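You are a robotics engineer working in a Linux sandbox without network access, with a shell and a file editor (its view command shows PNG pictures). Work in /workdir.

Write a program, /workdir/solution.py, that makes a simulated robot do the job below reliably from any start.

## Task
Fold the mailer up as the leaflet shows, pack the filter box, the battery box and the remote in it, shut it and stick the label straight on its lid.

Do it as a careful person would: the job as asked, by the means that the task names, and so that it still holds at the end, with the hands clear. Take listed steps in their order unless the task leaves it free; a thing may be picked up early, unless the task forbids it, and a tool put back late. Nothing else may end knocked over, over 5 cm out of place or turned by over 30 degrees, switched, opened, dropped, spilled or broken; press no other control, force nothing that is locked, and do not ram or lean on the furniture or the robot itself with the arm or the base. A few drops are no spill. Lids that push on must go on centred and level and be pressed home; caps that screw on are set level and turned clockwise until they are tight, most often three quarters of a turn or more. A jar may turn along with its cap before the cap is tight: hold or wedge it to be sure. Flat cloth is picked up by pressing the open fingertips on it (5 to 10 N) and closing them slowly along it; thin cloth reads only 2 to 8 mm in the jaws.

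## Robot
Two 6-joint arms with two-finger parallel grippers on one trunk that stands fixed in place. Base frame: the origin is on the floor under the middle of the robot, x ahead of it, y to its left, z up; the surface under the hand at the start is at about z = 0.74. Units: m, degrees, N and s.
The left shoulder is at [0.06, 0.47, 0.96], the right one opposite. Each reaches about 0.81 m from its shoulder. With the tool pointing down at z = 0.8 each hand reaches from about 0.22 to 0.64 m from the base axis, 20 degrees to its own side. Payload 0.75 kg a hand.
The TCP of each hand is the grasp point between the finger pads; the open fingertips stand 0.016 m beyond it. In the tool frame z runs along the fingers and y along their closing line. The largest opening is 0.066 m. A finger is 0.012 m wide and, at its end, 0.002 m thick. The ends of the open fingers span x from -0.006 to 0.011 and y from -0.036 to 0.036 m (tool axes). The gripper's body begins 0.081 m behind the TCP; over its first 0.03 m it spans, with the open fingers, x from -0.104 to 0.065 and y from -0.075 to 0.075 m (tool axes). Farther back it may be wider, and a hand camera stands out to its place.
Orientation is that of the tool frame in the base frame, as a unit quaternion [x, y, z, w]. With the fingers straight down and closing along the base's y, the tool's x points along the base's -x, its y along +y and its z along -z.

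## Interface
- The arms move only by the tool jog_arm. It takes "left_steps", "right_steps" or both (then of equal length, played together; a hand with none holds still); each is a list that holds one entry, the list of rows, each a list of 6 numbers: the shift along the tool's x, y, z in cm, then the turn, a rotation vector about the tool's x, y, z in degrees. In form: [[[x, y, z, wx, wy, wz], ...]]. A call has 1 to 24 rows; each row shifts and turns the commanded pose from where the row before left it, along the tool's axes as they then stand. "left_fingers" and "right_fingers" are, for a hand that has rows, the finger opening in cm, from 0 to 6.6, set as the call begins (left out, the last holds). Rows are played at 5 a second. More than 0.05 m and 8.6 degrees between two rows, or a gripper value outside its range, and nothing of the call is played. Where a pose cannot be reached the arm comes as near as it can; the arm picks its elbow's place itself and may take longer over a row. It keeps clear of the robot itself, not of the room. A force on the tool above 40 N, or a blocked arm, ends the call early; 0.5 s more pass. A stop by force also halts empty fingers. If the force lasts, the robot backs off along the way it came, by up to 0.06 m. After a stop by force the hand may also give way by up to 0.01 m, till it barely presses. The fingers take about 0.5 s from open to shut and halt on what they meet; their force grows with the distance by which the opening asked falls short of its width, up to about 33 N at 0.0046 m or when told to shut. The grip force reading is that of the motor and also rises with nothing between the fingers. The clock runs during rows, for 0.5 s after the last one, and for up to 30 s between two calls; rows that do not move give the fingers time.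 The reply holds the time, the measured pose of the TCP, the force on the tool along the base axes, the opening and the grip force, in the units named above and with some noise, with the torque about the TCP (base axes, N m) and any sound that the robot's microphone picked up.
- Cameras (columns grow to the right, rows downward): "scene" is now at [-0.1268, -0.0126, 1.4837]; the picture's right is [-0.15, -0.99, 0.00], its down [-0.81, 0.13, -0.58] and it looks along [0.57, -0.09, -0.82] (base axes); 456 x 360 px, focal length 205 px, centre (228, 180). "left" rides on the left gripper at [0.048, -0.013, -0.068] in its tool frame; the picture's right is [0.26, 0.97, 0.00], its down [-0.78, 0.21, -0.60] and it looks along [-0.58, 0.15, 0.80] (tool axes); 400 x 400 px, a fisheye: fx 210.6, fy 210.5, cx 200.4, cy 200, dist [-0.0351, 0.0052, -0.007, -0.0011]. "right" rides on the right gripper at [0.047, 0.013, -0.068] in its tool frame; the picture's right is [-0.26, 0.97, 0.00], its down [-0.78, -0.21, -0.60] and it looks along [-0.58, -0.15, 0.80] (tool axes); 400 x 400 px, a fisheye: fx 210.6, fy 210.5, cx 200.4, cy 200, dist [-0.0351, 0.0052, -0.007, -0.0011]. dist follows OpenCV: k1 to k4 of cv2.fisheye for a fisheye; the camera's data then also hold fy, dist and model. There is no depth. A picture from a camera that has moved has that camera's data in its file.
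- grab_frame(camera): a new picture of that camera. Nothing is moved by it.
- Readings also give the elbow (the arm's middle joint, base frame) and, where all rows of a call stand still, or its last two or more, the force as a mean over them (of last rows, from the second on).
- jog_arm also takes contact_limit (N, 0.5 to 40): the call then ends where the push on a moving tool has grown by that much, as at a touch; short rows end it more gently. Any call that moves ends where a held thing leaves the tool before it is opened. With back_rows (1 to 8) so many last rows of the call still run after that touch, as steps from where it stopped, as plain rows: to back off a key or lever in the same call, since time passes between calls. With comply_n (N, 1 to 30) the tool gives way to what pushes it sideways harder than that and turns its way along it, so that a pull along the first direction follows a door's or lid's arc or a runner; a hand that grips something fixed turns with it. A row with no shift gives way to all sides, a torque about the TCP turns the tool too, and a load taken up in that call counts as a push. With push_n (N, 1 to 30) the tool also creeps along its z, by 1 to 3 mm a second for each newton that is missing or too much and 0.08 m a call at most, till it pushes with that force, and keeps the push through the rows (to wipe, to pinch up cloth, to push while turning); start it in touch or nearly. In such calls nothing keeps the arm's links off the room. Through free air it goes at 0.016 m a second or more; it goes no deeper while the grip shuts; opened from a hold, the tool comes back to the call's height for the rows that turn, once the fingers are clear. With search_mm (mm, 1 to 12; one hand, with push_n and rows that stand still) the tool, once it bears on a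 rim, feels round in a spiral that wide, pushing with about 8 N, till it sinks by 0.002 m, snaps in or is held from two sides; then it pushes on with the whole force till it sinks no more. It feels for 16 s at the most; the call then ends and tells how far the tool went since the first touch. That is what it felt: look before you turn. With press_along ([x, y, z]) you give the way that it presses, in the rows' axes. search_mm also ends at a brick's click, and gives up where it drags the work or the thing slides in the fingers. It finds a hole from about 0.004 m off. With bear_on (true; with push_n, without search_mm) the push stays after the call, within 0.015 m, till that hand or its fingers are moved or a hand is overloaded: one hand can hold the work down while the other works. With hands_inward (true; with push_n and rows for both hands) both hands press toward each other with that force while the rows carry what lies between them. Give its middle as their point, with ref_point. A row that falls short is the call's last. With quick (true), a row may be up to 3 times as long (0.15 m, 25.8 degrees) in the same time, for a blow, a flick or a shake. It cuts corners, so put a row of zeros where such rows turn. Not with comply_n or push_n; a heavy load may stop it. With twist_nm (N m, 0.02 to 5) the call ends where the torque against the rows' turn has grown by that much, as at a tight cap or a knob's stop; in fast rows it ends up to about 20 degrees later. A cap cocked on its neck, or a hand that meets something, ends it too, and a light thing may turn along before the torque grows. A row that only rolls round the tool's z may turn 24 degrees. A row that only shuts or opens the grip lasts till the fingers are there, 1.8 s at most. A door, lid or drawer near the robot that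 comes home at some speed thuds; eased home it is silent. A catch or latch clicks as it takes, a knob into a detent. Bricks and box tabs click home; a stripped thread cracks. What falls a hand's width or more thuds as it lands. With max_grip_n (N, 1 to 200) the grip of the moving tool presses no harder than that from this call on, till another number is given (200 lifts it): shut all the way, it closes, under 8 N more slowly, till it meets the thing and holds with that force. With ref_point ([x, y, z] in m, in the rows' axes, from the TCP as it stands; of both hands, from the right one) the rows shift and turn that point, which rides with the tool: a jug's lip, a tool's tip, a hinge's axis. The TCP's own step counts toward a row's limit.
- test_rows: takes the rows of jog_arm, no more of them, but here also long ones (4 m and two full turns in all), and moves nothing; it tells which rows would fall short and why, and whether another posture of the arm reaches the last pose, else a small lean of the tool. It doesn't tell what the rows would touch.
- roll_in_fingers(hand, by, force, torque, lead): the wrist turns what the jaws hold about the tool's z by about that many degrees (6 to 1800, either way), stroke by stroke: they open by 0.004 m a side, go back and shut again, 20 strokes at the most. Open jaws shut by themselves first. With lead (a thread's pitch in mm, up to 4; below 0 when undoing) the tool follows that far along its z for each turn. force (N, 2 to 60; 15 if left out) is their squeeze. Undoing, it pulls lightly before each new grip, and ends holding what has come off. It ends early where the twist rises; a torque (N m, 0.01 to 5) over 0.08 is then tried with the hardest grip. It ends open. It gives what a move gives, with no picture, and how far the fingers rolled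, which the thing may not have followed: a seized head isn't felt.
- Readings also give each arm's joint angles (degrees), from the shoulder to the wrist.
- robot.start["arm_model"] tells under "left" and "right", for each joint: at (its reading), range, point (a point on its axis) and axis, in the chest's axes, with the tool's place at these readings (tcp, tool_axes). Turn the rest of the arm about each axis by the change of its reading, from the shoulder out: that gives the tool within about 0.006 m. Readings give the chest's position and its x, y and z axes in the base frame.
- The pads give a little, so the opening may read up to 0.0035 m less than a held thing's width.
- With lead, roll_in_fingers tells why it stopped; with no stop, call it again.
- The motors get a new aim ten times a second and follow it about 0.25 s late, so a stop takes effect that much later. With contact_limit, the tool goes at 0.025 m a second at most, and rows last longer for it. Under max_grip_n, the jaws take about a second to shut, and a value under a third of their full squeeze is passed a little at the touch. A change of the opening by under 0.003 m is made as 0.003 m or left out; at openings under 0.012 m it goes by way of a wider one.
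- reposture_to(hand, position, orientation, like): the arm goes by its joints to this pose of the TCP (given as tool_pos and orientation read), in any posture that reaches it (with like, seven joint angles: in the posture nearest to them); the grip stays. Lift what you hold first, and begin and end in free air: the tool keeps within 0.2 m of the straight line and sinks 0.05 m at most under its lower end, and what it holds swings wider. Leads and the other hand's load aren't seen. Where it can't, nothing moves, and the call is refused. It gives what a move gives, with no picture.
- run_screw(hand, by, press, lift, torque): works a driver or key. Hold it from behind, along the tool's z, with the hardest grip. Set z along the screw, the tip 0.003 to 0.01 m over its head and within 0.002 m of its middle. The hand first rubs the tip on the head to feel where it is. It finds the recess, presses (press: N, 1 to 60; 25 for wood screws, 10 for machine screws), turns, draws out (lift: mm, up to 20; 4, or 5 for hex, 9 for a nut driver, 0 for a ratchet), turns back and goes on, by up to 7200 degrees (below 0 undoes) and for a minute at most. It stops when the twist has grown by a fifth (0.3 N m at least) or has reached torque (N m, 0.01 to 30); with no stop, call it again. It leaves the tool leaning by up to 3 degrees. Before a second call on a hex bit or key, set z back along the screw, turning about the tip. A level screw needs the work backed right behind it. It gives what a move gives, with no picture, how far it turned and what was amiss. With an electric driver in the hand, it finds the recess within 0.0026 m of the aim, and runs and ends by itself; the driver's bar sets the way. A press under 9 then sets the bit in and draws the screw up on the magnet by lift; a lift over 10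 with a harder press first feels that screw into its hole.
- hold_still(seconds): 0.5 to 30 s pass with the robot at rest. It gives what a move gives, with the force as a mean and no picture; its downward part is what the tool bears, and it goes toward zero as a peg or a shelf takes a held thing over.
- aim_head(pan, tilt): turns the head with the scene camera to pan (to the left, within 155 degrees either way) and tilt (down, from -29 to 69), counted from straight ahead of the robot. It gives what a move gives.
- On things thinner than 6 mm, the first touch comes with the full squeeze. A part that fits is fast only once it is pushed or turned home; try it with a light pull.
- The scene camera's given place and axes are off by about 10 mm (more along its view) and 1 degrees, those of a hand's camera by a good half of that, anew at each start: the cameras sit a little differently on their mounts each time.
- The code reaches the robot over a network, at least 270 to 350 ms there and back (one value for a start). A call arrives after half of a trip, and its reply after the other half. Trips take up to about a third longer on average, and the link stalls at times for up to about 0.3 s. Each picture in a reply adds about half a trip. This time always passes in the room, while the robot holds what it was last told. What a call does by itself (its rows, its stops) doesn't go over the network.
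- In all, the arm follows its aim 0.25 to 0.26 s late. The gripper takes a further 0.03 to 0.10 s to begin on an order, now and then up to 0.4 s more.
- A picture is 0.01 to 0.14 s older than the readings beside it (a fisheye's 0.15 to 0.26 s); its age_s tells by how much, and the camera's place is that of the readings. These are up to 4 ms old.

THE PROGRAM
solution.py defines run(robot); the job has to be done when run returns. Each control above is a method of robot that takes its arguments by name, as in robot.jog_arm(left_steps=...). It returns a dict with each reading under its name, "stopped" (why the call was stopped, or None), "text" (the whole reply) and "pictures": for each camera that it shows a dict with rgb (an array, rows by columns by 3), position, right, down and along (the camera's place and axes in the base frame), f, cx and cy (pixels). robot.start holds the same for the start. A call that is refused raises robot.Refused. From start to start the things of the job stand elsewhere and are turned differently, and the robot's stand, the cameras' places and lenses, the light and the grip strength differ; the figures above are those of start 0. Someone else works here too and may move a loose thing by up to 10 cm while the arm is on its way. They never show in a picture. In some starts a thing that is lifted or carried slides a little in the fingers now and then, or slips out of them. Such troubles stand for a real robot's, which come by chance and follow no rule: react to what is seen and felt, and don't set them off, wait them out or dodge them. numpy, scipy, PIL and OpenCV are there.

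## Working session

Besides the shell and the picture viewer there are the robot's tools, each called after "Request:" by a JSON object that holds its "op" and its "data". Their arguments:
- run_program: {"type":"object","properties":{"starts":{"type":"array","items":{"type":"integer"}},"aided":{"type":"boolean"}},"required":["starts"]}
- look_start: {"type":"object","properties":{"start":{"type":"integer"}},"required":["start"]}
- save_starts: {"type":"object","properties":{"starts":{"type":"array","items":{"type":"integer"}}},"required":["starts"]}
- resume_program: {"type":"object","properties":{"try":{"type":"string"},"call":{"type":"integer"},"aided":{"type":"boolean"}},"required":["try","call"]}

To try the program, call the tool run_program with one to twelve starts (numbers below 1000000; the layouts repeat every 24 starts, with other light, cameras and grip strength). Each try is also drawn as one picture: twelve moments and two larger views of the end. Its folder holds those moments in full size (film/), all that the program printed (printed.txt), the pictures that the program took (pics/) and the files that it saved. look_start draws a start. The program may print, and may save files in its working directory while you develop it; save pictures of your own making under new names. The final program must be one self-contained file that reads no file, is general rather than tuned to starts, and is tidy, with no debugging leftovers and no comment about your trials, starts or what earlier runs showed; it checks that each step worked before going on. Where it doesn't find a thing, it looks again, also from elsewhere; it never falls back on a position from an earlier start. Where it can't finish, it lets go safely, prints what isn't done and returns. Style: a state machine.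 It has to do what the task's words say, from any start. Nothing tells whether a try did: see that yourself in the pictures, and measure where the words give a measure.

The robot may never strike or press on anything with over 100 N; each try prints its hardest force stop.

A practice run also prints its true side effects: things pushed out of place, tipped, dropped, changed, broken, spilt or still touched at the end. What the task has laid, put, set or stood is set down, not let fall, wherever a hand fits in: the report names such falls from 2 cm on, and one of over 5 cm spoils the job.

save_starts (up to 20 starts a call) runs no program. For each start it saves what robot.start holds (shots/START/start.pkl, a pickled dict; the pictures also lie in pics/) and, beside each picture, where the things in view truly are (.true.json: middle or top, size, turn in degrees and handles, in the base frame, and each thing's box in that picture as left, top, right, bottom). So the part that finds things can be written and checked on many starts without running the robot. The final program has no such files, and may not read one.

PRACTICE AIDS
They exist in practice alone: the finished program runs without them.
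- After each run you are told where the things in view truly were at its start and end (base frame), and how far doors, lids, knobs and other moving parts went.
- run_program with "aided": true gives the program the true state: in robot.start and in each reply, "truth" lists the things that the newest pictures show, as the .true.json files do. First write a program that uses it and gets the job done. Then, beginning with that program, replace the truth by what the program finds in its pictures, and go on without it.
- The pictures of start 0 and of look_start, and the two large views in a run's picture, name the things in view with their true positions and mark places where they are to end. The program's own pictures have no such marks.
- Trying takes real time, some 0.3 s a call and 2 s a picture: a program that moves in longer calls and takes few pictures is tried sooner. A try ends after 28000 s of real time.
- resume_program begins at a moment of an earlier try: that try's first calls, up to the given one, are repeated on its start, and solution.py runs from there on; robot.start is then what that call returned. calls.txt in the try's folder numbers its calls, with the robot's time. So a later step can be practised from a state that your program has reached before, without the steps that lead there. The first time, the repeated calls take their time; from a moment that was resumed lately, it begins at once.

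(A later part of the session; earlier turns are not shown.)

```bash
cd /workdir; cat src/7_job.py
```

```text
# ---------------------------------------------------------------------------------------------
# The job
# ---------------------------------------------------------------------------------------------

BOARD_Z, FEEDER_Z = TABLE_Z + 8, TABLE_Z + 75
GENTLE_GRIP = 8
LABEL_SEAT = at(0, -10, 64.3)

# Where each thing goes in the mailer, and how the hand tilts and leans to clear lid and walls.
Seat = namedtuple("Seat", "size looks_right x y tilt lean")
SEATS = {"filter box": Seat((58, 50, 16), looks_yellow, -3, -34, 12, -9),
         "battery box": Seat((36, 56, 17), looks_orange, 26, 26, 27, 4),
         "remote": Seat((38, 54, 17), looks_dark, -16, 26, 3, 4)}


def label_grip(slope, peel=0):
    """The pose, on the label, of the hand that holds its near left corner bent up."""
    return about((0, 15, 0), rx(peel)) @ at(-8, 32) @ ry(slope) @ at(-9) @ tool(-25, 90, -90)


class Job(Bench):
    """The steps of the job. Each raises Trouble unless it has seen or felt that it worked."""

    def __init__(self, robot):
        super().__init__(robot)
        self.goods = {name: Block(name, seat.size, BOARD_Z + seat.size[2], seat.looks_right)
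                      for name, seat in SEATS.items()}
        self.label = Block("label", (70, 90, 0), FEEDER_Z, looks_white)

    def calibrate(self):
        """Look at the flat blank from many sides, to learn the arms and the cameras."""
        views = self.eyes.take(*Eyes.CAMERAS)
        for hand in HANDS:
            self.watch(hand)
        views += self.eyes.take(*Eyes.CAMERAS)
        for hand, s in SIDE.items():
            for x, y, z, azimuth, tilt, roll in (
                    (380, 150, 880, 0, 18, 90), (430, 110, 860, -90, 70, 0), (400, 60, 830, -90, 45, 0),
                    (380, 50, 830, -90, 40, -90), (360, 30, 840, -90, 24, -180),
                    (380, 70, 830, 0, -15, -90)):
                self.arms.swing(hand, at(x, s * y - 20, z) @ tool(s * azimuth, tilt, s * roll))
                views += self.eyes.take(hand)
            self.watch(hand)
        self.box.search(views)
        self.eyes.calibrate(views, self.box)
        self.room = Room(views, self.box)

    def blank_is_square(self):
        return close_to(self.box.pose, self.room.place(400, -20, {}), 35, 14)

    def square_blank(self):
        """Drag the blank with a finger of each hand until it lies square before the robot."""
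        goal = self.room.place(400, -20, {})
        spots = grid(range(-90 if self.box.angle["front"] < 5 else -30, 200, 15), range(-60, 61, 15))
        spots = np.vstack([spots, grid((-25, 0, 25), (-120, -105, 105, 120))])
        spots = np.column_stack([spots, np.full(len(spots), 2)])
        touch = {}
        for hand, s in SIDE.items():
            cost = sum(norm(apply(pose, spots) - (390, pose[1, 3] + 120 * s, BASE_Z), axis=1) ** 2
                       for pose in (self.box.pose, goal))
            touch[hand] = (at(*spots[cost.argmin()]) @ rz(-heading(self.box.pose) / 2)
                           @ tool(-70 * s, 20, -90 * s))
            self.arms.swing(hand, self.box.pose @ at(z=70) @ touch[hand], gap=OPEN)
        self.check_place()
        above = {hand: [at(z=70) @ touch[hand]] for hand in HANDS}
        for hand in HANDS:
            self.trace(hand, *above[hand], at(z=10) @ touch[hand], gap=0)
            self.way_out[hand] = 70
        self.trace_together({hand: [touch[hand], pressing(touch[hand], 6)] for hand in HANDS}, step=4)
        way = self.room.way(self.box.pose, goal, {})
        self.arms.move_together({hand: [pressing(place @ touch[hand], 6) for place in way]
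                                 for hand in HANDS}, step=5)
        self.box.pose = goal
        self.trace_together({hand: [touch[hand]] + above[hand] for hand in HANDS})
        for hand in HANDS:
            self.way_out[hand] = 0
            self.watch(hand)
        self.look()
        require(self.blank_is_square(), "the blank did not follow the fingers")

    def lift_front_wall(self):
        """Crack the front crease: one fingertip stands on the base, the other lifts the edge."""
        require(self.blank_is_square(), "the blank has been moved", Undone)
        if self.box.angle["front"] > 12:
            return
        y = np.clip(-90 - self.box.pose[1, 3], -72, -35)
        presser = at(-20, y + 135, 2.5) @ tool(-90, 45, -90)

        def at_edge(shift, z):
            return at(-114 + shift, y, z) @ tool(0, 6, 90) @ at(y=OPEN / 2)

        def pivoted(angle, z=HALF_CARD):
            return at(-48, y, z) @ tool(0, 3 - angle, 90) @ at(y=-OPEN / 2)

        self.approach(LEFT, at(z=25) @ presser, 30, 0)
        self.approach(RIGHT, at_edge(-5, 6), 30, OPEN)
        self.trace(RIGHT, at_edge(-5, -HALF_CARD), pressing(at_edge(-5, -HALF_CARD), 2),
                   pressing(at_edge(4, -HALF_CARD), 2, 4), step=2)
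        pushed = (inv(self.box.pose) @ self.arms.pose(RIGHT) - at_edge(0, 0))[0, 3]
        self.box.pose = self.box.pose @ at(pushed)
        self.trace(RIGHT, pressing(pivoted(0), 3, 2), pressing(pivoted(0), 22, 4))
        require(self.arms.fingers(RIGHT, 0, force=15) > 45, "the fingers missed the front edge")
        self.trace(RIGHT, *[pressing(pivoted(angle), 22, 5) for angle in range(3, 49, 3)])
        self.trace(LEFT, at(z=5) @ presser, presser, pressing(presser, 8), step=4)
        self.trace(RIGHT, pivoted(48), pivoted(48, 20), pivoted(10, 60), gap=OPEN, max_grip_n=200)
        self.trace(LEFT, presser, at(z=40) @ presser)
        self.confirm("front", 18, 12)
        for hand in HANDS:
            self.withdraw(hand)

    def fold_front_wall(self):
        """Push the lifted front wall up and far over, so that it springs back to upright."""
        require(self.blank_is_square() and self.box.angle["front"] > 8, "the blank has been moved", Undone)
        presser = at(15, 45, 2.5) @ tool(-90, 45, -90)

        def pushing(angle):
            radius, height = (61.5, 16) if angle < 78 else (np.interp(angle, (78, 130), (45.5, 52)), 0)
            contact = apply(at(-WALL_X, -30) @ ry(angle), (-radius, 0, -HALF_CARD))
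            return at(*contact) @ rx(8) @ tool(0, 12, 90) @ at(0, OPEN / 2, height)

        self.press(LEFT, presser, 20, 60)
        start = self.box.angle["front"]
        self.approach(RIGHT, at(-6) @ pushing(start), 60, OPEN)
        self.trace(RIGHT, *[pressing(pushing(angle), 0, 3 * sin(angle + 30))
                            for angle in np.arange(start, 136, 6)], step=5)
        self.trace(RIGHT, pressing(pushing(143), 3), pressing(pushing(152), 14), step=5)
        self.arms.wait(8)
        self.trace(RIGHT, *map(pushing, range(140, 69, -10)))
        for hand in HANDS:
            self.withdraw(hand)
            self.watch(hand)
        for side in SIDE:
            self.box.expect(f"{side} front ear", -12)
        self.confirm("front", 83, 72)

    def fold_back_wall(self):
        """Take the back wall by its left ear and turn it far over, so that it stays upright."""
        turn = tool(-115, 90, -90)

        def on_ear(angle):
            angles = {"back": angle, "left back ear": np.interp(angle, (20, 80, 115, 141), (45, 0, 0, -25))}
            return fold(np.eye(4), angles)["left back ear"] @ at(88, 100) @ turn

        def scooping(y):
            return at(88, y, 38) @ rx(45) @ turn

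        self.hold(RIGHT, "front")
        place = self.room.place(360, 0, self.box.angle)
        self.slide(RIGHT, place @ rz(5 - place[1, 3] / 12))
        self.arms.swing(LEFT, moved_to(self.box.pose @ scooping(0), self.home(LEFT)), True, gap=OPEN)
        start = self.box.angle["back"]
        if start < 35:
            start, down, grip = 10, self.tip_up(RIGHT, 24, 6), at(z=36 * sin(start)) @ scooping(96)
        else:
            down, grip = self.aim(RIGHT), on_ear(start)
        self.trace(LEFT, at(y=69) @ grip @ at(z=-30), step=25)
        self.way_out[LEFT] = 70
        self.trace(LEFT, at(y=69) @ grip, grip)
        self.pinch(LEFT, "back ear")
        self.trace_together({LEFT: [on_ear(start)], RIGHT: [down]})
        self.trace(LEFT, *map(on_ear, np.linspace(start, 90, 17)[1:]))
        self.withdraw(RIGHT, 30)
        self.watch(RIGHT)
        self.trace(LEFT, *map(on_ear, range(96, 145, 4)))
        self.arms.wait(8)
        self.trace(LEFT, *map(on_ear, range(136, 83, -4)))
        self.withdraw(LEFT, 30)
        self.watch(LEFT)
        self.box.expect("front", 83, 4)
        self.box.expect("left back ear", 0)
        self.confirm("back", 80, 65)

    def fold_ear(self, side, wall):
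        """Fold an ear in, while the other hand keeps its wall from giving way."""
        name, s = f"{side} {wall} ear", SIDE[side]
        self.bring(OTHER[side], "lid" if name == "left back ear" else "front", 30 - 40 * s)
        if wall == "front":
            out = self.sweep(side, name, -72, tool(-90 * s, 48), 30, 20, 33, distance=60)
        else:
            out = self.sweep(side, name, 78, tool(-90 * s, 62), 30, 13, 33)
        self.trace(side, *out, gap=33)
        self.withdraw(side)
        self.confirm(name, 100, 80)

    def raise_side(self, side):
        """Get a finger under a side of the blank, raise its outer wall and bend the rest inward."""
        s, holder = SIDE[side], OTHER[side]
        turn = tool(-72 * s, 46)

        def finger(y, z):
            return at(-20, s * y, z) @ turn

        def raising(angle):
            return finger(WALL_Y + 112 * cos(angle) + 3 * sin(angle), 112 * sin(angle) - 3 * cos(angle))

        def bending(angle):
            return finger(WALL_Y - 49 * sin(angle) + 3 * cos(angle), 63 + 49 * cos(angle) + 3 * sin(angle))

        self.bring(holder, "front", 30 - 40 * s)
        self.approach(side, finger(240, 90), 30, 0)
        down = self.tip_up(holder, 40, 12)
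        self.trace(side, finger(230, 62), finger(198, 62))
        self.trace_together({side: [raising(34)] * 2, holder: [down, pressing(down, 8)]})
        self.trace(side, *map(raising, range(40, 91, 5)), *map(bending, range(10, 101, 10)))
        self.arms.wait(4)
        self.way_out[side] = 70
        self.withdraw(side)
        self.trace(holder, pressing(down, 3))
        self.arms.clicks = 0
        self.box.expect(f"{side} top", 47)
        self.box.expect(f"{side} inner", 5)
        self.confirm(f"{side} outer", 50, 30)

    def roll_side(self, side):
        """Roll the inner wall down over the ears, and work it home till its tab clicks.

        An ear holds the inner wall up unless the ear's own wall stands upright.
        """
        s, holder = SIDE[side], OTHER[side]

        def inner_finger(y, z, gap, lean=0):
            return at(0, s * y, z) @ rx(-s * lean) @ at(y=s * gap / 2) @ tool(0, 16, 180)

        if self.arms.clicks:
            self.expect_side(side, 90, 80, 99, 1)
            return
        self.bring(holder, "lid" if side == LEFT else "front", 30 - 20 * s)
        self.approach(side, inner_finger(128, 105, 58, 22), 50, 58)
        self.way_out[side] = 80
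        self.trace(side, *[inner_finger(y, z, 58, lean) for y, z, lean in (
            (110, 95, 22), (86, 67, 22), (70, 67, 22), (56, 68, 20), (40, 65, 16))])
        for angle in range(10, 91, 10):
            radius, lean = np.interp(angle, (0, 30, 90), (43, 42, 53)), max(16 - angle / 5, 0)
            y = 81.4 - radius * cos(angle) - HALF_CARD * sin(angle)
            gap = (np.interp(angle, (0, 60, 90), (97, 96, 90.2)) - y) / cos(lean)
            self.trace(side, inner_finger(y, 63 - radius * sin(angle) + 2 * cos(angle), gap, lean), gap=gap)
        self.box.expect(f"{side} inner", 60)
        require(5 < self.arms.fingers(side, 0) < 14, f"the {side} inner wall slipped away")
        self.expect_side(side, 90, 80, 99, 1)
        high, low = inner_finger(77, 28, 16), inner_finger(77, 12, 16)
        for attempt in range(4):
            if self.arms.clicks:
                break
            self.trace(side, low, low, high, gap=16, max_grip_n=200)
            if attempt:
                self.arms.fingers(side, 0, force=7)
                self.hold(holder, "front" if self.holding[holder] == "lid" else "lid")
            self.arms.fingers(side, 0, force=10)
            self.trace(side, pressing(high, 4), pressing(low, 4), step=3)
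            self.trace(side, low, low, low, gap=0, max_grip_n=200)
        if not self.arms.clicks:
            self.expect_side(side, 52, 50, 65, 10)
            raise Trouble(f"the {side} wall did not click home")
        self.withdraw(side, 30)
        self.look()

    def expect_side(self, side, outer, top, inner, doubt):
        angles = {"outer": outer, "top": top, "inner": inner, "front ear": 90, "back ear": 90}
        for name, angle in angles.items():
            self.box.expect(f"{side} {name}", angle, doubt)

    def is_packed(self, name):
        x, y, _ = (inv(self.box.pose) @ self.goods[name].pose)[:3, 3]
        return abs(x) < WALL_X - 10 and abs(y) < WALL_Y - 15

    def grip_for(self, name):
        """The pose of the hand that holds a thing, in the thing's frame."""
        tilt = SEATS[name].tilt
        return at(6 * sin(tilt), 0, 4 * sin(tilt) - 13) @ tool(0, tilt, 180)

    def pick_up(self, name):
        """Take one of the things to be packed in the left hand."""
        thing, grip = self.goods[name], self.grip_for(name)
        self.stand_back()
        self.find(LEFT, thing)
        if self.is_packed(name):
            return
        if 0 < thing.pose[1, 3] - self.box.pose[1, 3] < 245:
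            self.bring(RIGHT, "lid", thing.pose[1, 3] - 260)
        card = self.box.surface(self.box.pose)

        def cost(turns):
            pose = thing.pose @ rz(turns.sum()) @ grip
            return (sum(awkwardness(LEFT, at(z=z) @ pose, card) for z in (0, 160))
                    + 0.5 * abs(turns[1]) - pose[0, 0])

        turned = rz(min(grid((0, 180), range(-15, 16, 3)), key=cost).sum()) @ grip
        self.arms.swing(LEFT, at(z=160) @ thing.pose @ turned, False)
        for height in (90, 35):
            self.arms.move(LEFT, at(z=height) @ thing.pose @ turned)
            self.way_out[LEFT] = 100
            require(thing.fit(self.eyes.take(LEFT), thing.pose, 3) > 0.25, f"the {name} has been moved")
        self.arms.move(LEFT, at(z=22) @ thing.pose @ turned, thing.pose @ turned, step=5)
        gap = self.arms.fingers(LEFT, 0, GENTLE_GRIP)
        if abs(gap - thing.size[1]) > 5:
            self.arms.fingers(LEFT, OPEN)
            raise Trouble(f"the fingers missed the {name}")
        self.carrier, self.way_out[LEFT] = LEFT, 0
        self.arms.move(LEFT, at(z=160) @ thing.pose @ turned, step=15)

    def check_load(self, name):
        if self.arms.gap(LEFT) < 12:
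            self.carrier = None
            raise Undone(f"the {name} slipped out of the fingers")

    def pack(self, name):
        """Set the carried thing down in its place on the mailer's floor."""
        if not self.carrier:
            require(self.is_packed(name), f"the {name} is not in the mailer", Undone)
            return
        thing, seat, grip = self.goods[name], SEATS[name], self.grip_for(name)
        height = HALF_CARD + thing.size[2] + thing.size[1] / 2 * abs(sin(seat.lean))
        place = at(seat.x, seat.y, height) @ rx(seat.lean)
        above = at(-12, 0, 80) @ place
        if self.holding[RIGHT] or not close_to(self.box.pose, self.room.place(365, 30, self.box.angle), 25, 10):
            self.arms.swing(LEFT, moved_to(self.arms.aim[LEFT].pose, self.home(LEFT) + (0, 90, 0)))
            self.bring(RIGHT, "lid", 30)
            self.let_go()
            self.watch(RIGHT)
        self.arms.swing(LEFT, moved_to(self.box.pose @ place @ grip, self.home(LEFT)), False)
        self.trace(LEFT, above @ grip, step=15)
        views = self.check_place()
        self.check_load(name)
        if thing.fit(views, self.arms.pose(LEFT) @ inv(grip)) > 0.25:
            grip = at(-(inv(self.arms.pose(LEFT) @ inv(grip)) @ thing.pose)[0, 3]) @ grip
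        self.way_out[LEFT] = 80
        self.trace(LEFT, at(z=60) @ place @ grip, at(z=12) @ place @ grip)
        self.trace(LEFT, place @ grip, step=3)
        self.check_load(name)
        self.arms.fingers(LEFT, thing.size[1] + 6, GENTLE_GRIP)
        self.carrier = None
        self.trace(LEFT, at(z=60) @ place @ grip, above @ grip)
        self.way_out[LEFT] = 0
        views = self.look()
        seen = thing.fit(views, self.box.pose @ at(seat.x, seat.y, HALF_CARD + thing.size[2]))
        require(seen > 0.15 and self.is_packed(name), f"the {name} is not in the mailer", Undone)
        self.withdraw(LEFT, OPEN)

    def fold_tuck(self):
        """Fold the tuck flap in, while the left hand holds the lid upright."""
        self.bring(LEFT, "lid", 0, 15)
        self.trace(RIGHT, *self.sweep(RIGHT, "tuck", -25, tool(90, 35, 180), 42, 12, 60, 10, 55, 34), gap=60)
        self.withdraw(RIGHT)
        self.watch(RIGHT)
        self.confirm("tuck", 68, 45)

    def fold_wings(self):
        """Fold the lid's wings in. The hand that pinches the first holds the lid for the second."""
        self.bring(LEFT, "lid", 0, 15)
        ways_out = {RIGHT: self.sweep(RIGHT, "right wing", 165, tool(90, 75), 38, 25, 56, 8, squeeze=14)}
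        self.box.expect("right wing", 156)
        self.withdraw(LEFT, 20)
        ways_out[LEFT] = self.sweep(LEFT, "left wing", 165, tool(-90, 75), 38, 25, 56, 8, squeeze=14)
        for side in HANDS:
            self.trace(side, *ways_out[side], gap=56)
            self.withdraw(side)
            self.watch(side)
            self.box.expect(f"{side} wing", 92)
        for side in HANDS:
            self.confirm(f"{side} wing", 92, 80)

    def shut_lid(self):
        """Swing the lid down with one finger, while the other guides the tuck flap inside."""
        gap = 36

        def astride(angle, back, lean, clear=0):
            contact = apply(at(WALL_X, 5, 62.8) @ ry(-angle), (HALF_CARD + clear, 0, 99.5 - back))
            return at(*contact) @ ry(-lean) @ tool(90, 17) @ at(6, gap / 2)

        def closing(angle, clear=0):
            return astride(angle, np.interp(angle, (0, 45, 68, 90), (14, 30, 30, 10)),
                           np.interp(angle, (0, 45, 68, 90), (0, 12, 35, 5)), clear)

        self.press(LEFT, at(15, 85, 65) @ tool(-90, 35, -90), 22, 50)
        start = np.clip(self.box.angle["lid"], 0, 50)
        self.approach(RIGHT, at(z=14) @ closing(start, 8), 40, gap)
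        self.trace(RIGHT, closing(start, 6), *map(closing, np.linspace(start, 90, 24)), step=5)
        self.box.expect("lid", 90)
        self.trace(RIGHT, pressing(closing(90), 20))
        self.arms.wait(2)
        self.trace(RIGHT, closing(90), at(z=50) @ closing(90))
        self.stand_back()
        for name in ("tuck", "left wing", "right wing"):
            self.box.expect(name, 95, 0.3)
        self.confirm("lid", 90, 84)

    def peel_label(self):
        """Pinch a corner of the label where it juts out of the feeder, and peel it off sideways."""
        label = self.label
        self.find(RIGHT, label)
        if label.pose[0, 0] < 0:
            label.pose = label.pose @ rz(180)
        grip = label_grip(60)
        self.arms.swing(RIGHT, label.pose @ at(z=30) @ grip @ at(z=-40))
        require(label.fit(self.eyes.take(RIGHT), label.pose) > 0.2, "the label has been moved")
        under = label.pose @ at(-12, 0, -10) @ grip
        self.way_out[RIGHT] = 60
        self.arms.move(RIGHT, under @ at(z=-25), under, label.pose @ at(z=-3) @ grip, step=6, gap=30)
        self.arms.move(RIGHT, *[label.pose @ grip] * 4, gap=0)
        peeling = ((1, 70, 0), (2, 73, 12), (2, 75, 24), (35, 75, 24))
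        self.arms.move(RIGHT, *[label.pose @ at(z=z) @ label_grip(*turns) for z, *turns in peeling], step=2)
        self.arms.move(RIGHT, label.pose @ at(30, 0, 110) @ label_grip(70), step=6)
        self.carrier, self.way_out[RIGHT] = RIGHT, 0

    def lay_label(self):
        """Lay the label on the lid, far edge first, and hold it down while the fingers let go."""
        slope, droop = 45, 5
        presser = LABEL_SEAT @ at(22, 29, 1) @ tool(-138, 42)

        def laying(angle):
            return at(47 - 47 * cos(angle), 0, 47 * sin(angle)) @ label_grip(slope)

        self.arms.swing(RIGHT, self.box.pose @ LABEL_SEAT @ at(0, -40, 50) @ laying(slope))
        self.trace(RIGHT, LABEL_SEAT @ at(z=20) @ laying(slope))
        self.arms.swing(LEFT, self.box.pose @ at(40, 50, 70) @ presser, gap=OPEN)
        views = self.check_place()
        hanging = self.arms.pose(RIGHT) @ inv(at(2) @ label_grip(0)) @ about((-12, 0, 0), ry(droop))
        if self.label.fit(views, hanging, tilt_doubt=3) < 0.15:
            self.carrier = None
            raise Undone("the label is not in the fingers")
        seat = LABEL_SEAT @ inv(level(inv(hanging) @ self.label.pose))
        self.trace(RIGHT, *[seat @ at(z=z) @ laying(slope) for z in (20, 0)],
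                   *[seat @ laying(angle) for angle in range(slope, -4, -6)], step=3)
        self.trace(LEFT, at(z=25) @ presser, gap=0)
        self.trace(LEFT, presser, pressing(presser, 18), step=4)
        self.trace(RIGHT, *[seat @ at(3) @ laying(0)] * 3, gap=8)
        self.carrier = None
        self.trace(RIGHT, seat @ at(-28) @ laying(0), step=2)
        self.trace(RIGHT, seat @ at(-28, -20, 70) @ laying(0))
        self.withdraw(RIGHT)
        self.watch(RIGHT)
        self.trace(LEFT, presser, at(z=30) @ presser)

    def press_label(self):
        """Press the label on all over, and see that it lies straight on the shut lid."""
        for x, y in grid((24, 0, -24), (30, 0, -30)):
            spot = LABEL_SEAT @ at(x, y, 1) @ tool(-115, 42)
            self.trace(LEFT, at(z=12) @ spot, spot, pressing(spot, 10), pressing(spot, 10), spot,
                       at(z=12) @ spot, gap=0)
        self.stand_back()
        seat = self.box.pose @ LABEL_SEAT
        seen = self.label.fit(self.look(), seat)
        require(seen > 0.15 and close_to(self.label.pose, seat, 20, 8), "the label does not lie straight")


# ---------------------------------------------------------------------------------------------
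# The state machine
# ---------------------------------------------------------------------------------------------

ATTEMPTS = 4
State = namedtuple("State", "name action arguments panels", defaults=((), ()))
STATES = [
    State("find the blank", Job.calibrate),
    State("square the blank", Job.square_blank),
    State("lift the front wall", Job.lift_front_wall, (), ["front"]),
    State("fold the front wall", Job.fold_front_wall, (), ["front"]),
    State("fold the back wall", Job.fold_back_wall, (), ["back"]),
    *[state for side in HANDS for state in (
        State(f"fold the {side} back ear", Job.fold_ear, (side, "back"), [f"{side} back ear"]),
        State(f"fold the {side} front ear", Job.fold_ear, (side, "front"), [f"{side} front ear"]),
        State(f"raise the {side} wall", Job.raise_side, (side,), [f"{side} outer"]),
        State(f"roll the {side} wall in", Job.roll_side, (side,)))],
    *[state for name in SEATS for state in (
        State(f"pick up the {name}", Job.pick_up, (name,)),
        State(f"pack the {name}", Job.pack, (name,)))],
    State("fold the tuck flap", Job.fold_tuck, (), ["tuck"]),
    State("fold the wings", Job.fold_wings, (), ["left wing", "right wing"]),
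    State("shut the lid", Job.shut_lid, (), ["lid"]),
    State("peel the label off", Job.peel_label),
    State("lay the label on the lid", Job.lay_label),
    State("press the label on", Job.press_label),
]


def transition(job, index, failures):
    """Run one state and return the next: onward if it worked, else the same or the one before."""
    state = STATES[index]
    try:
        state.action(job, *state.arguments)
        return index + 1
    except Trouble as trouble:
        print(f"Trying to {state.name}: {trouble}.")
        failures[index] += 1
        following = index - isinstance(trouble, Undone)
    try:
        job.stand_back()
        if job.room:
            job.look(*state.panels)
    except Trouble as trouble:
        print(f"Standing back: {trouble}.")
    return following


def run(robot):
    job = Job(robot)
    index, failures = 0, Counter()
    while index < len(STATES) and failures[index] < ATTEMPTS:
        index = transition(job, index, failures)
    if index < len(STATES):
        print("Not done:", "; ".join(state.name for state in STATES[index:]))
    else:
        print("The mailer is folded, packed, shut and labelled.")
```

```bash
cd /workdir; cat src/1_geometry.py src/2_arms.py
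```

```text
"""Fold a mailer box, pack three things in it, shut it and stick a label on its lid.

Lengths are in mm, angles in degrees and forces in N. A pose is a 4 x 4 matrix, and the pose
of a hand is that of the point midway between its fingertips.
"""
import copy
import itertools
import math
import re
from collections import Counter, namedtuple
from functools import lru_cache

import cv2
import numpy as np
from numpy.linalg import inv, norm
from scipy.spatial import ConvexHull
from scipy.spatial.transform import Rotation

# ---------------------------------------------------------------------------------------------
# Geometry
# ---------------------------------------------------------------------------------------------

LEFT, RIGHT = HANDS = ("left", "right")
SIDE = {LEFT: 1, RIGHT: -1}
OTHER = {LEFT: RIGHT, RIGHT: LEFT}
TABLE_Z = 740.0


def cos(angle):
    return math.cos(math.radians(angle))


def sin(angle):
    return math.sin(math.radians(angle))


def at(x=0.0, y=0.0, z=0.0):
    return np.array([[1, 0, 0, x], [0, 1, 0, y], [0, 0, 1, z], [0, 0, 0, 1.0]])


def rx(angle):
    c, s = cos(angle), sin(angle)
    return np.array([[1, 0, 0, 0], [0, c, -s, 0], [0, s, c, 0], [0, 0, 0, 1]])


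def ry(angle):
    c, s = cos(angle), sin(angle)
    return np.array([[c, 0, s, 0], [0, 1, 0, 0], [-s, 0, c, 0], [0, 0, 0, 1]])


def rz(angle):
    c, s = cos(angle), sin(angle)
    return np.array([[c, -s, 0, 0], [s, c, 0, 0], [0, 0, 1, 0], [0, 0, 0, 1]])


def motion(six):
    """The pose given by a shift and a rotation vector."""
    pose = at(*six[:3])
    pose[:3, :3] = cv2.Rodrigues(np.radians(np.asarray(six[3:], float)))[0]
    return pose


def difference(start, end):
    """The shift and rotation vector that lead from one pose to another, in the first's axes."""
    step = inv(start) @ end
    return np.r_[step[:3, 3], np.degrees(Rotation.from_matrix(step[:3, :3]).as_rotvec())]


def close_to(pose, other, distance, angle):
    change = difference(pose, other)
    return norm(change[:3]) < distance and norm(change[3:]) < angle


def about(point, turn):
    return at(*point) @ turn @ inv(at(*point))


def apply(pose, points):
    return np.asarray(points) @ pose[:3, :3].T + pose[:3, 3]


def moved_to(pose, point):
    """The pose with its orientation kept and its origin at the point."""
    return at(*(point - pose[:3, 3])) @ pose


def heading(pose):
    return math.degrees(math.atan2(pose[1, 0], pose[0, 0]))


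def level(pose):
    """What is left of a pose without its height and its tilt."""
    return at(*pose[:2, 3]) @ rz(heading(pose))


def unit(vectors):
    return vectors / (norm(vectors, axis=-1, keepdims=True) + 1e-12)


def dot(a, b):
    return (a * b).sum(-1)


def grid(*axes):
    return np.array(list(itertools.product(*axes)), float)


def tool(azimuth, tilt, roll=0):
    """A hand that points toward an azimuth, tilted from straight down.

    With no roll the fingers close along a level line and the camera is underneath.
    """
    return rz(azimuth) @ ry(180 - tilt) @ rz(roll)


class Trouble(Exception):
    """A step did not go as it should."""


class Undone(Trouble):
    """What the step before had done no longer holds."""


def require(condition, complaint, kind=Trouble):
    if not condition:
        raise kind(complaint)


# ---------------------------------------------------------------------------------------------
# Arms
# ---------------------------------------------------------------------------------------------

UPPER_ARM, FOREARM = 305.8, 300.0
TCP_TO_TIP = at(3, 0, 16)
WRIST_TO_TIP = ry(90) @ at(z=199.8) @ TCP_TO_TIP
JOINT_MIN = np.array([-170, -100, 38, -168, -100, -168])
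JOINT_MAX = np.array([170, 67, 170, 168, 120, 168])
FRICTION = np.array([0.16, 0.4, 0.28, 0.14, 0.2, 0.18])      # degrees that a joint trails its aim
FRICTION_PER_NM = np.array([0, 0.1, 0.05, 0, 0, 0])
SAG_PER_NM = np.array([0.3, 0.17, 0.1, 0.5, 0.3, 0.5])
STAND_CORNER = np.array([200, 845])                          # x and z just clear of the stand's edge
OPEN = 66

Waypoint = namedtuple("Waypoint", "pose force joints", defaults=(np.zeros(3), None))


def pressing(pose, down, ahead=0.0):
    """A waypoint at which the fingertips push with the given force."""
    return Waypoint(pose, np.array([ahead, 0.0, -down]))


def shoulder(hand):
    return np.array([60.0, 470.0 * SIDE[hand], 960.0])


def chain(hand, q):
    """The hand's pose, the joints' axes and a point on each axis."""
    s = -SIDE[hand]
    upper = at(*shoulder(hand)) @ rz(s * q[0]) @ ry(q[1] - 78.77)
    fore = upper @ at(UPPER_ARM) @ ry(q[2] - 11.23)
    wrist = fore @ at(FOREARM) @ rx(s * q[3]) @ ry(q[4])
    axes = np.array([(0, 0, s), upper[:3, 1], upper[:3, 1], s * fore[:3, 0], wrist[:3, 1],
                     s * wrist[:3, 0]])
    points = np.array([link[:3, 3] for link in (upper, upper, fore, wrist, wrist, wrist)])
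    return wrist @ rx(s * q[5]) @ WRIST_TO_TIP, axes, points


def postures(hand, pose):
    """The joint angles that reach a pose, with the wrist bent down and with it bent up."""
    s = -SIDE[hand]
    wrist = pose @ inv(WRIST_TO_TIP)
    line = wrist[:3, 3] - shoulder(hand)
    reach = min(norm(line), UPPER_ARM + FOREARM - 1)
    azimuth = math.degrees(math.atan2(line[1], line[0]))
    rise = math.asin(line[2] / norm(line))
    excess = UPPER_ARM ** 2 - FOREARM ** 2
    upper = math.degrees(rise + math.acos((reach ** 2 + excess) / (2 * UPPER_ARM * reach)))
    fore = math.degrees(rise - math.acos((reach ** 2 - excess) / (2 * FOREARM * reach)))
    m = inv(rz(azimuth) @ ry(-fore)) @ wrist
    return [np.r_[s * azimuth, 78.77 - upper, 11.23 + upper - fore,
                  np.degrees([s * math.atan2(bend * m[1, 0], -bend * m[2, 0]),
                              bend * math.acos(np.clip(m[0, 0], -1, 1)),
                              s * math.atan2(bend * m[0, 1], bend * m[0, 2])])]
            for bend in (1, -1)]


def follow(hand, start, goal):
    """Joint angles near `start` that reach the goal; at a joint's limit its turn gives way."""
    q = np.array(start, float)
    limited = np.zeros(6, bool)
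    for _ in range(12):
        pose, axes, points = chain(hand, q)
        limited |= (q < JOINT_MIN) | (q > JOINT_MAX)
        limit = np.where(q - JOINT_MIN < JOINT_MAX - q, JOINT_MIN, JOINT_MAX)
        slopes = np.vstack([0.3 * np.cross(axes, pose[:3, 3] - points).T, axes.T,
                            0.08 * np.eye(6), np.diag(100.0 * limited)])
        errors = np.r_[0.3 * np.degrees(goal[:3, 3] - pose[:3, 3]),
                       pose[:3, :3] @ difference(pose, goal)[3:],
                       0.08 * (start - q), 100.0 * limited * (limit - q)]
        step = np.linalg.lstsq(slopes, errors, rcond=None)[0]
        q += step * min(1, 15 / (abs(step).max() + 1e-9))
        if abs(step).max() < 0.003:
            break
    return q


def torques(hand, q, force=(0, 0, 0)):
    """The joint torques (N m) of the arm's weight, and those that a push of the tips takes."""
    pose, axes, points = chain(hand, q)
    root, elbow, wrist = points[1:4]
    masses = ((1, 0.8, root + 0.68 * (elbow - root)), (2, 0.32, elbow + 0.35 * (wrist - elbow)),
              (3, 0.41, elbow + 0.84 * (wrist - elbow)), (4, 0.11, wrist + 47 * pose[:3, 2]),
              (5, 0.65, wrist + 100 * pose[:3, 2] - 10 * pose[:3, 0]))
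    moments = sum(mass * (centre - points) * (np.arange(6) <= link)[:, None]
                  for link, mass, centre in masses)
    return (dot(axes, np.cross(moments, (0, 0, -9.81))) / 1000,
            dot(axes, np.cross(pose[:3, 3] - points, force)) / 1000)


@lru_cache(maxsize=None)
def hand_parts(gap):
    """Convex hulls round the fingers, their rail, the camera, the bracket and the wrist."""
    fingers = [np.vstack([grid((-width, width), (s * gap / 2, s * (gap / 2 + thickness)), (z,))
                          for width, thickness, z in ((6, 2, 0), (26, 27, -62), (20, 27, -96))])
               for s in (1, -1)]
    body = [grid((-27, 21), (-77, 77), (-96, -126)), grid((21, 62), (-22, 22), (-88, -121)),
            grid((-118, -27), (-24, 24), (-106, -166)), grid((-33, 27), (-30, 30), (-126, -231))]
    return [ConvexHull(corners) for corners in fingers + body]


def awkwardness(hand, pose, obstacles):
    """How far a pose takes the joints past their limits, or the hand into the stand or the points."""
    q = postures(hand, pose)[0]
    parts = hand_parts(OPEN)
    corners = apply(pose, np.vstack([hull.points for hull in parts]))
    local = np.column_stack([apply(inv(pose), obstacles), np.ones(len(obstacles))])
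    excesses = [*(JOINT_MIN - q), *(q - JOINT_MAX), 12 - q[4],
                3 * (STAND_CORNER - corners[:, ::2]).min(axis=1).max(),
                max((-local @ hull.equations.T).min(axis=1).max() for hull in parts)]
    return np.maximum(np.add(excesses, 3), 0).sum()


def rows_between(start, end, step):
    """How many rows it takes to go smoothly from one waypoint to the next."""
    change = difference(start.pose, end.pose)
    return 1 + int(max(norm(change[:3]) / step, norm(change[3:]) / 5,
                       norm(end.force - start.force) / 3))


class Arms:
    """Moves the fingertips along paths, making up for the joints' offsets, sag and friction."""

    def __init__(self, robot):
        self.robot = robot
        self.reading = robot.start
        self.clicks = 0
        self.offset = {hand: np.zeros(6) for hand in HANDS}
        self.drift = {hand: np.zeros(6) for hand in HANDS}
        self.effort = {hand: np.zeros(6) for hand in HANDS}
        self.commanded = {}
        self.aim = {}
        for hand in HANDS:
            self.settle(hand)

    def call(self, name, **arguments):
        try:
            reply = getattr(self.robot, name)(**arguments)
        except self.robot.Refused as refusal:
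            raise Trouble(f"{name} was refused: {refusal}") from refusal
        self.clicks += bool(re.search("heard.*click", reply.get("text", "")))
        if "left_tool_pos" in reply:
            self.reading = reply
        return reply

    def joints(self, hand):
        """The joint angles as read, sharpened by the finer reading of the tool's position."""
        q = np.delete(self.reading[hand + "_joint angles"], 2)
        pose, axes, points = chain(hand, q)
        tcp = (pose @ inv(TCP_TO_TIP))[:3, 3]
        slopes = np.radians(np.cross(axes, tcp - points).T)
        return q + np.linalg.pinv(slopes) @ (1000 * np.array(self.reading[hand + "_tool_pos"]) - tcp)

    def pose(self, hand):
        return chain(hand, self.joints(hand) + self.offset[hand])[0]

    def gap(self, hand):
        return 1000 * self.reading[hand + "_finger_gap"]

    def reposture(self, hand, q):
        tcp = chain(hand, q)[0] @ inv(TCP_TO_TIP)
        self.call("reposture_to", hand=hand, position=(tcp[:3, 3] / 1000).tolist(),
                  orientation=Rotation.from_matrix(tcp[:3, :3]).as_quat().tolist(),
                  like=np.insert(q, 2, 0).tolist())
        self.commanded[hand] = tcp

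    def settle(self, hand):
        """Command the hand to stay where it is, which makes its commanded pose known."""
        q = self.joints(hand)
        self.aim[hand] = Waypoint(self.pose(hand))
        try:
            self.reposture(hand, q - SAG_PER_NM * torques(hand, q)[0])
        except Trouble:
            self.commanded[hand] = chain(hand, q)[0] @ inv(TCP_TO_TIP)

    def joint_commands(self, hand, path):
        """What the soft joints have to be told so that the hand follows the waypoints."""
        commands = []
        previous = self.joints(hand)
        for waypoint in path:
            q = waypoint.joints
            if q is None:
                q = follow(hand, previous + self.offset[hand], waypoint.pose)
            q = q - self.offset[hand]
            weight, effort = torques(hand, q, waypoint.force)
            travel = q - previous + 0.05 * (effort - self.effort[hand])
            self.effort[hand] = effort
            self.drift[hand] = np.clip(self.drift[hand] + travel / 0.03, -1, 1)
            load = weight - effort
            lead = self.drift[hand] * (FRICTION + FRICTION_PER_NM * abs(load)) - SAG_PER_NM * load
            if not commands:
                commands.append(previous + lead)
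            commands.append(q + lead)
            previous = q
        return commands

    def tcp_commands(self, paths):
        """The TCP's commanded poses, one a row, with rows added wherever a joint turns fast."""
        commands = {hand: self.joint_commands(hand, path) for hand, path in paths.items()}
        counts = 1 + np.max([[max(abs(b - a).max() / 10,
                                  norm(difference(chain(hand, a)[0], chain(hand, b)[0])[3:]) / 6)
                              for a, b in zip(qs, qs[1:])]
                             for hand, qs in commands.items()], axis=0).astype(int)
        poses = {}
        for hand, qs in commands.items():
            legs = [np.linspace(a, b, n + 1)[1:] for a, b, n in zip(qs, qs[1:], counts)]
            poses[hand] = [chain(hand, q)[0] @ inv(TCP_TO_TIP) for q in np.vstack([qs[0], *legs])]
        return poses

    def play(self, paths, gap=None, **options):
        """Play equally long lists of waypoints, one list for each hand that moves."""
        remaining = self.tcp_commands(paths)
        while any(remaining.values()):
            arguments = dict(options)
            for hand, poses in remaining.items():
                stretch = [self.commanded[hand]] + poses[:24]
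                rows = np.array([difference(a, b) for a, b in zip(stretch, stretch[1:])])
                arguments[hand + "_steps"] = [(rows / (10, 10, 10, 1, 1, 1)).tolist()]
                if gap is not None:
                    arguments[hand + "_fingers"] = min(float(gap), OPEN) / 10
            reply = self.call("jog_arm", **arguments)
            self.commanded.update({hand: poses[:24][-1] for hand, poses in remaining.items()})
            played = 24
            if reply["stopped"] or "out of reach" in reply["text"]:
                resting = {hand: [self.aim[hand]] for hand in HANDS if hand not in paths}
                for hand in HANDS:
                    self.settle(hand)
                slipped = re.search(r"stopped in row (\d+).*left the tool", reply["text"])
                require(slipped, f"an arm was stopped: {reply['stopped'] or 'out of reach'}")
                if resting:
                    self.move_together(resting)
                played = max(int(slipped.group(1)) - 2, 1)
            remaining = {hand: poses[played:] for hand, poses in remaining.items()}
        self.aim.update({hand: path[-1]._replace(joints=None) for hand, path in paths.items()})

    def move_together(self, routes, step=20, **options):
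        """Go straight from pose to pose, `step` mm a row; the hands reach each pose together."""
        paths = {hand: [] for hand in routes}
        starts = [self.aim[hand] for hand in routes]
        for goals in zip(*routes.values()):
            ends = [goal if isinstance(goal, Waypoint) else Waypoint(goal) for goal in goals]
            count = max(rows_between(start, end, step) for start, end in zip(starts, ends))
            for hand, start, end in zip(routes, starts, ends):
                change = difference(start.pose, end.pose)
                paths[hand] += [Waypoint(start.pose @ motion(share * change),
                                         start.force + share * (end.force - start.force))
                                for share in np.linspace(0, 1, count + 1)[1:]]
            starts = ends
        self.play(paths, **options)

    def move(self, hand, *route, **options):
        self.move_together({hand: route}, **options)

    def fingers(self, hand, gap, force=200):
        """Set the fingers' gap with the hand at rest, and return the gap that they reach."""
        rows = 3 if force == 200 else 7
        self.play({hand: [self.aim[hand]] * rows}, gap=gap, max_grip_n=force)
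        return self.gap(hand)

    def swing(self, hand, goal, wrist_up=None, **options):
        """Go straight to a pose through free air, turning the wrist joint by joint."""
        down, up = postures(hand, goal)
        if wrist_up is None:
            wrist_up = abs(down[3]) > 125 or abs(down[5]) > 170
        first, last = self.joints(hand) + self.offset[hand], up if wrist_up else down
        if first[4] * last[4] < 0:
            self.reposture(hand, last - self.offset[hand])
            self.play({hand: [Waypoint(goal)]}, **options)
            return
        start = self.aim[hand]
        count = max(int(abs(last - first).max() / 6) + 1, rows_between(start, Waypoint(goal), 25))
        path = []
        for q, tip in zip(np.linspace(first, last, count + 1)[1:],
                          np.linspace(start.pose[:3, 3], goal[:3, 3], count + 1)[1:]):
            for _ in range(4):
                pose, axes, points = chain(hand, q)
                slopes = np.cross(axes, pose[:3, 3] - points)[:3].T
                q[:3] += np.degrees(np.linalg.solve(slopes, tip - pose[:3, 3]))
                q[2] = max(q[2], 30)
            path.append(Waypoint(chain(hand, q)[0], joints=q))
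        self.play({hand: path}, **options)

    def wait(self, seconds):
        self.call("hold_still", seconds=seconds)
```

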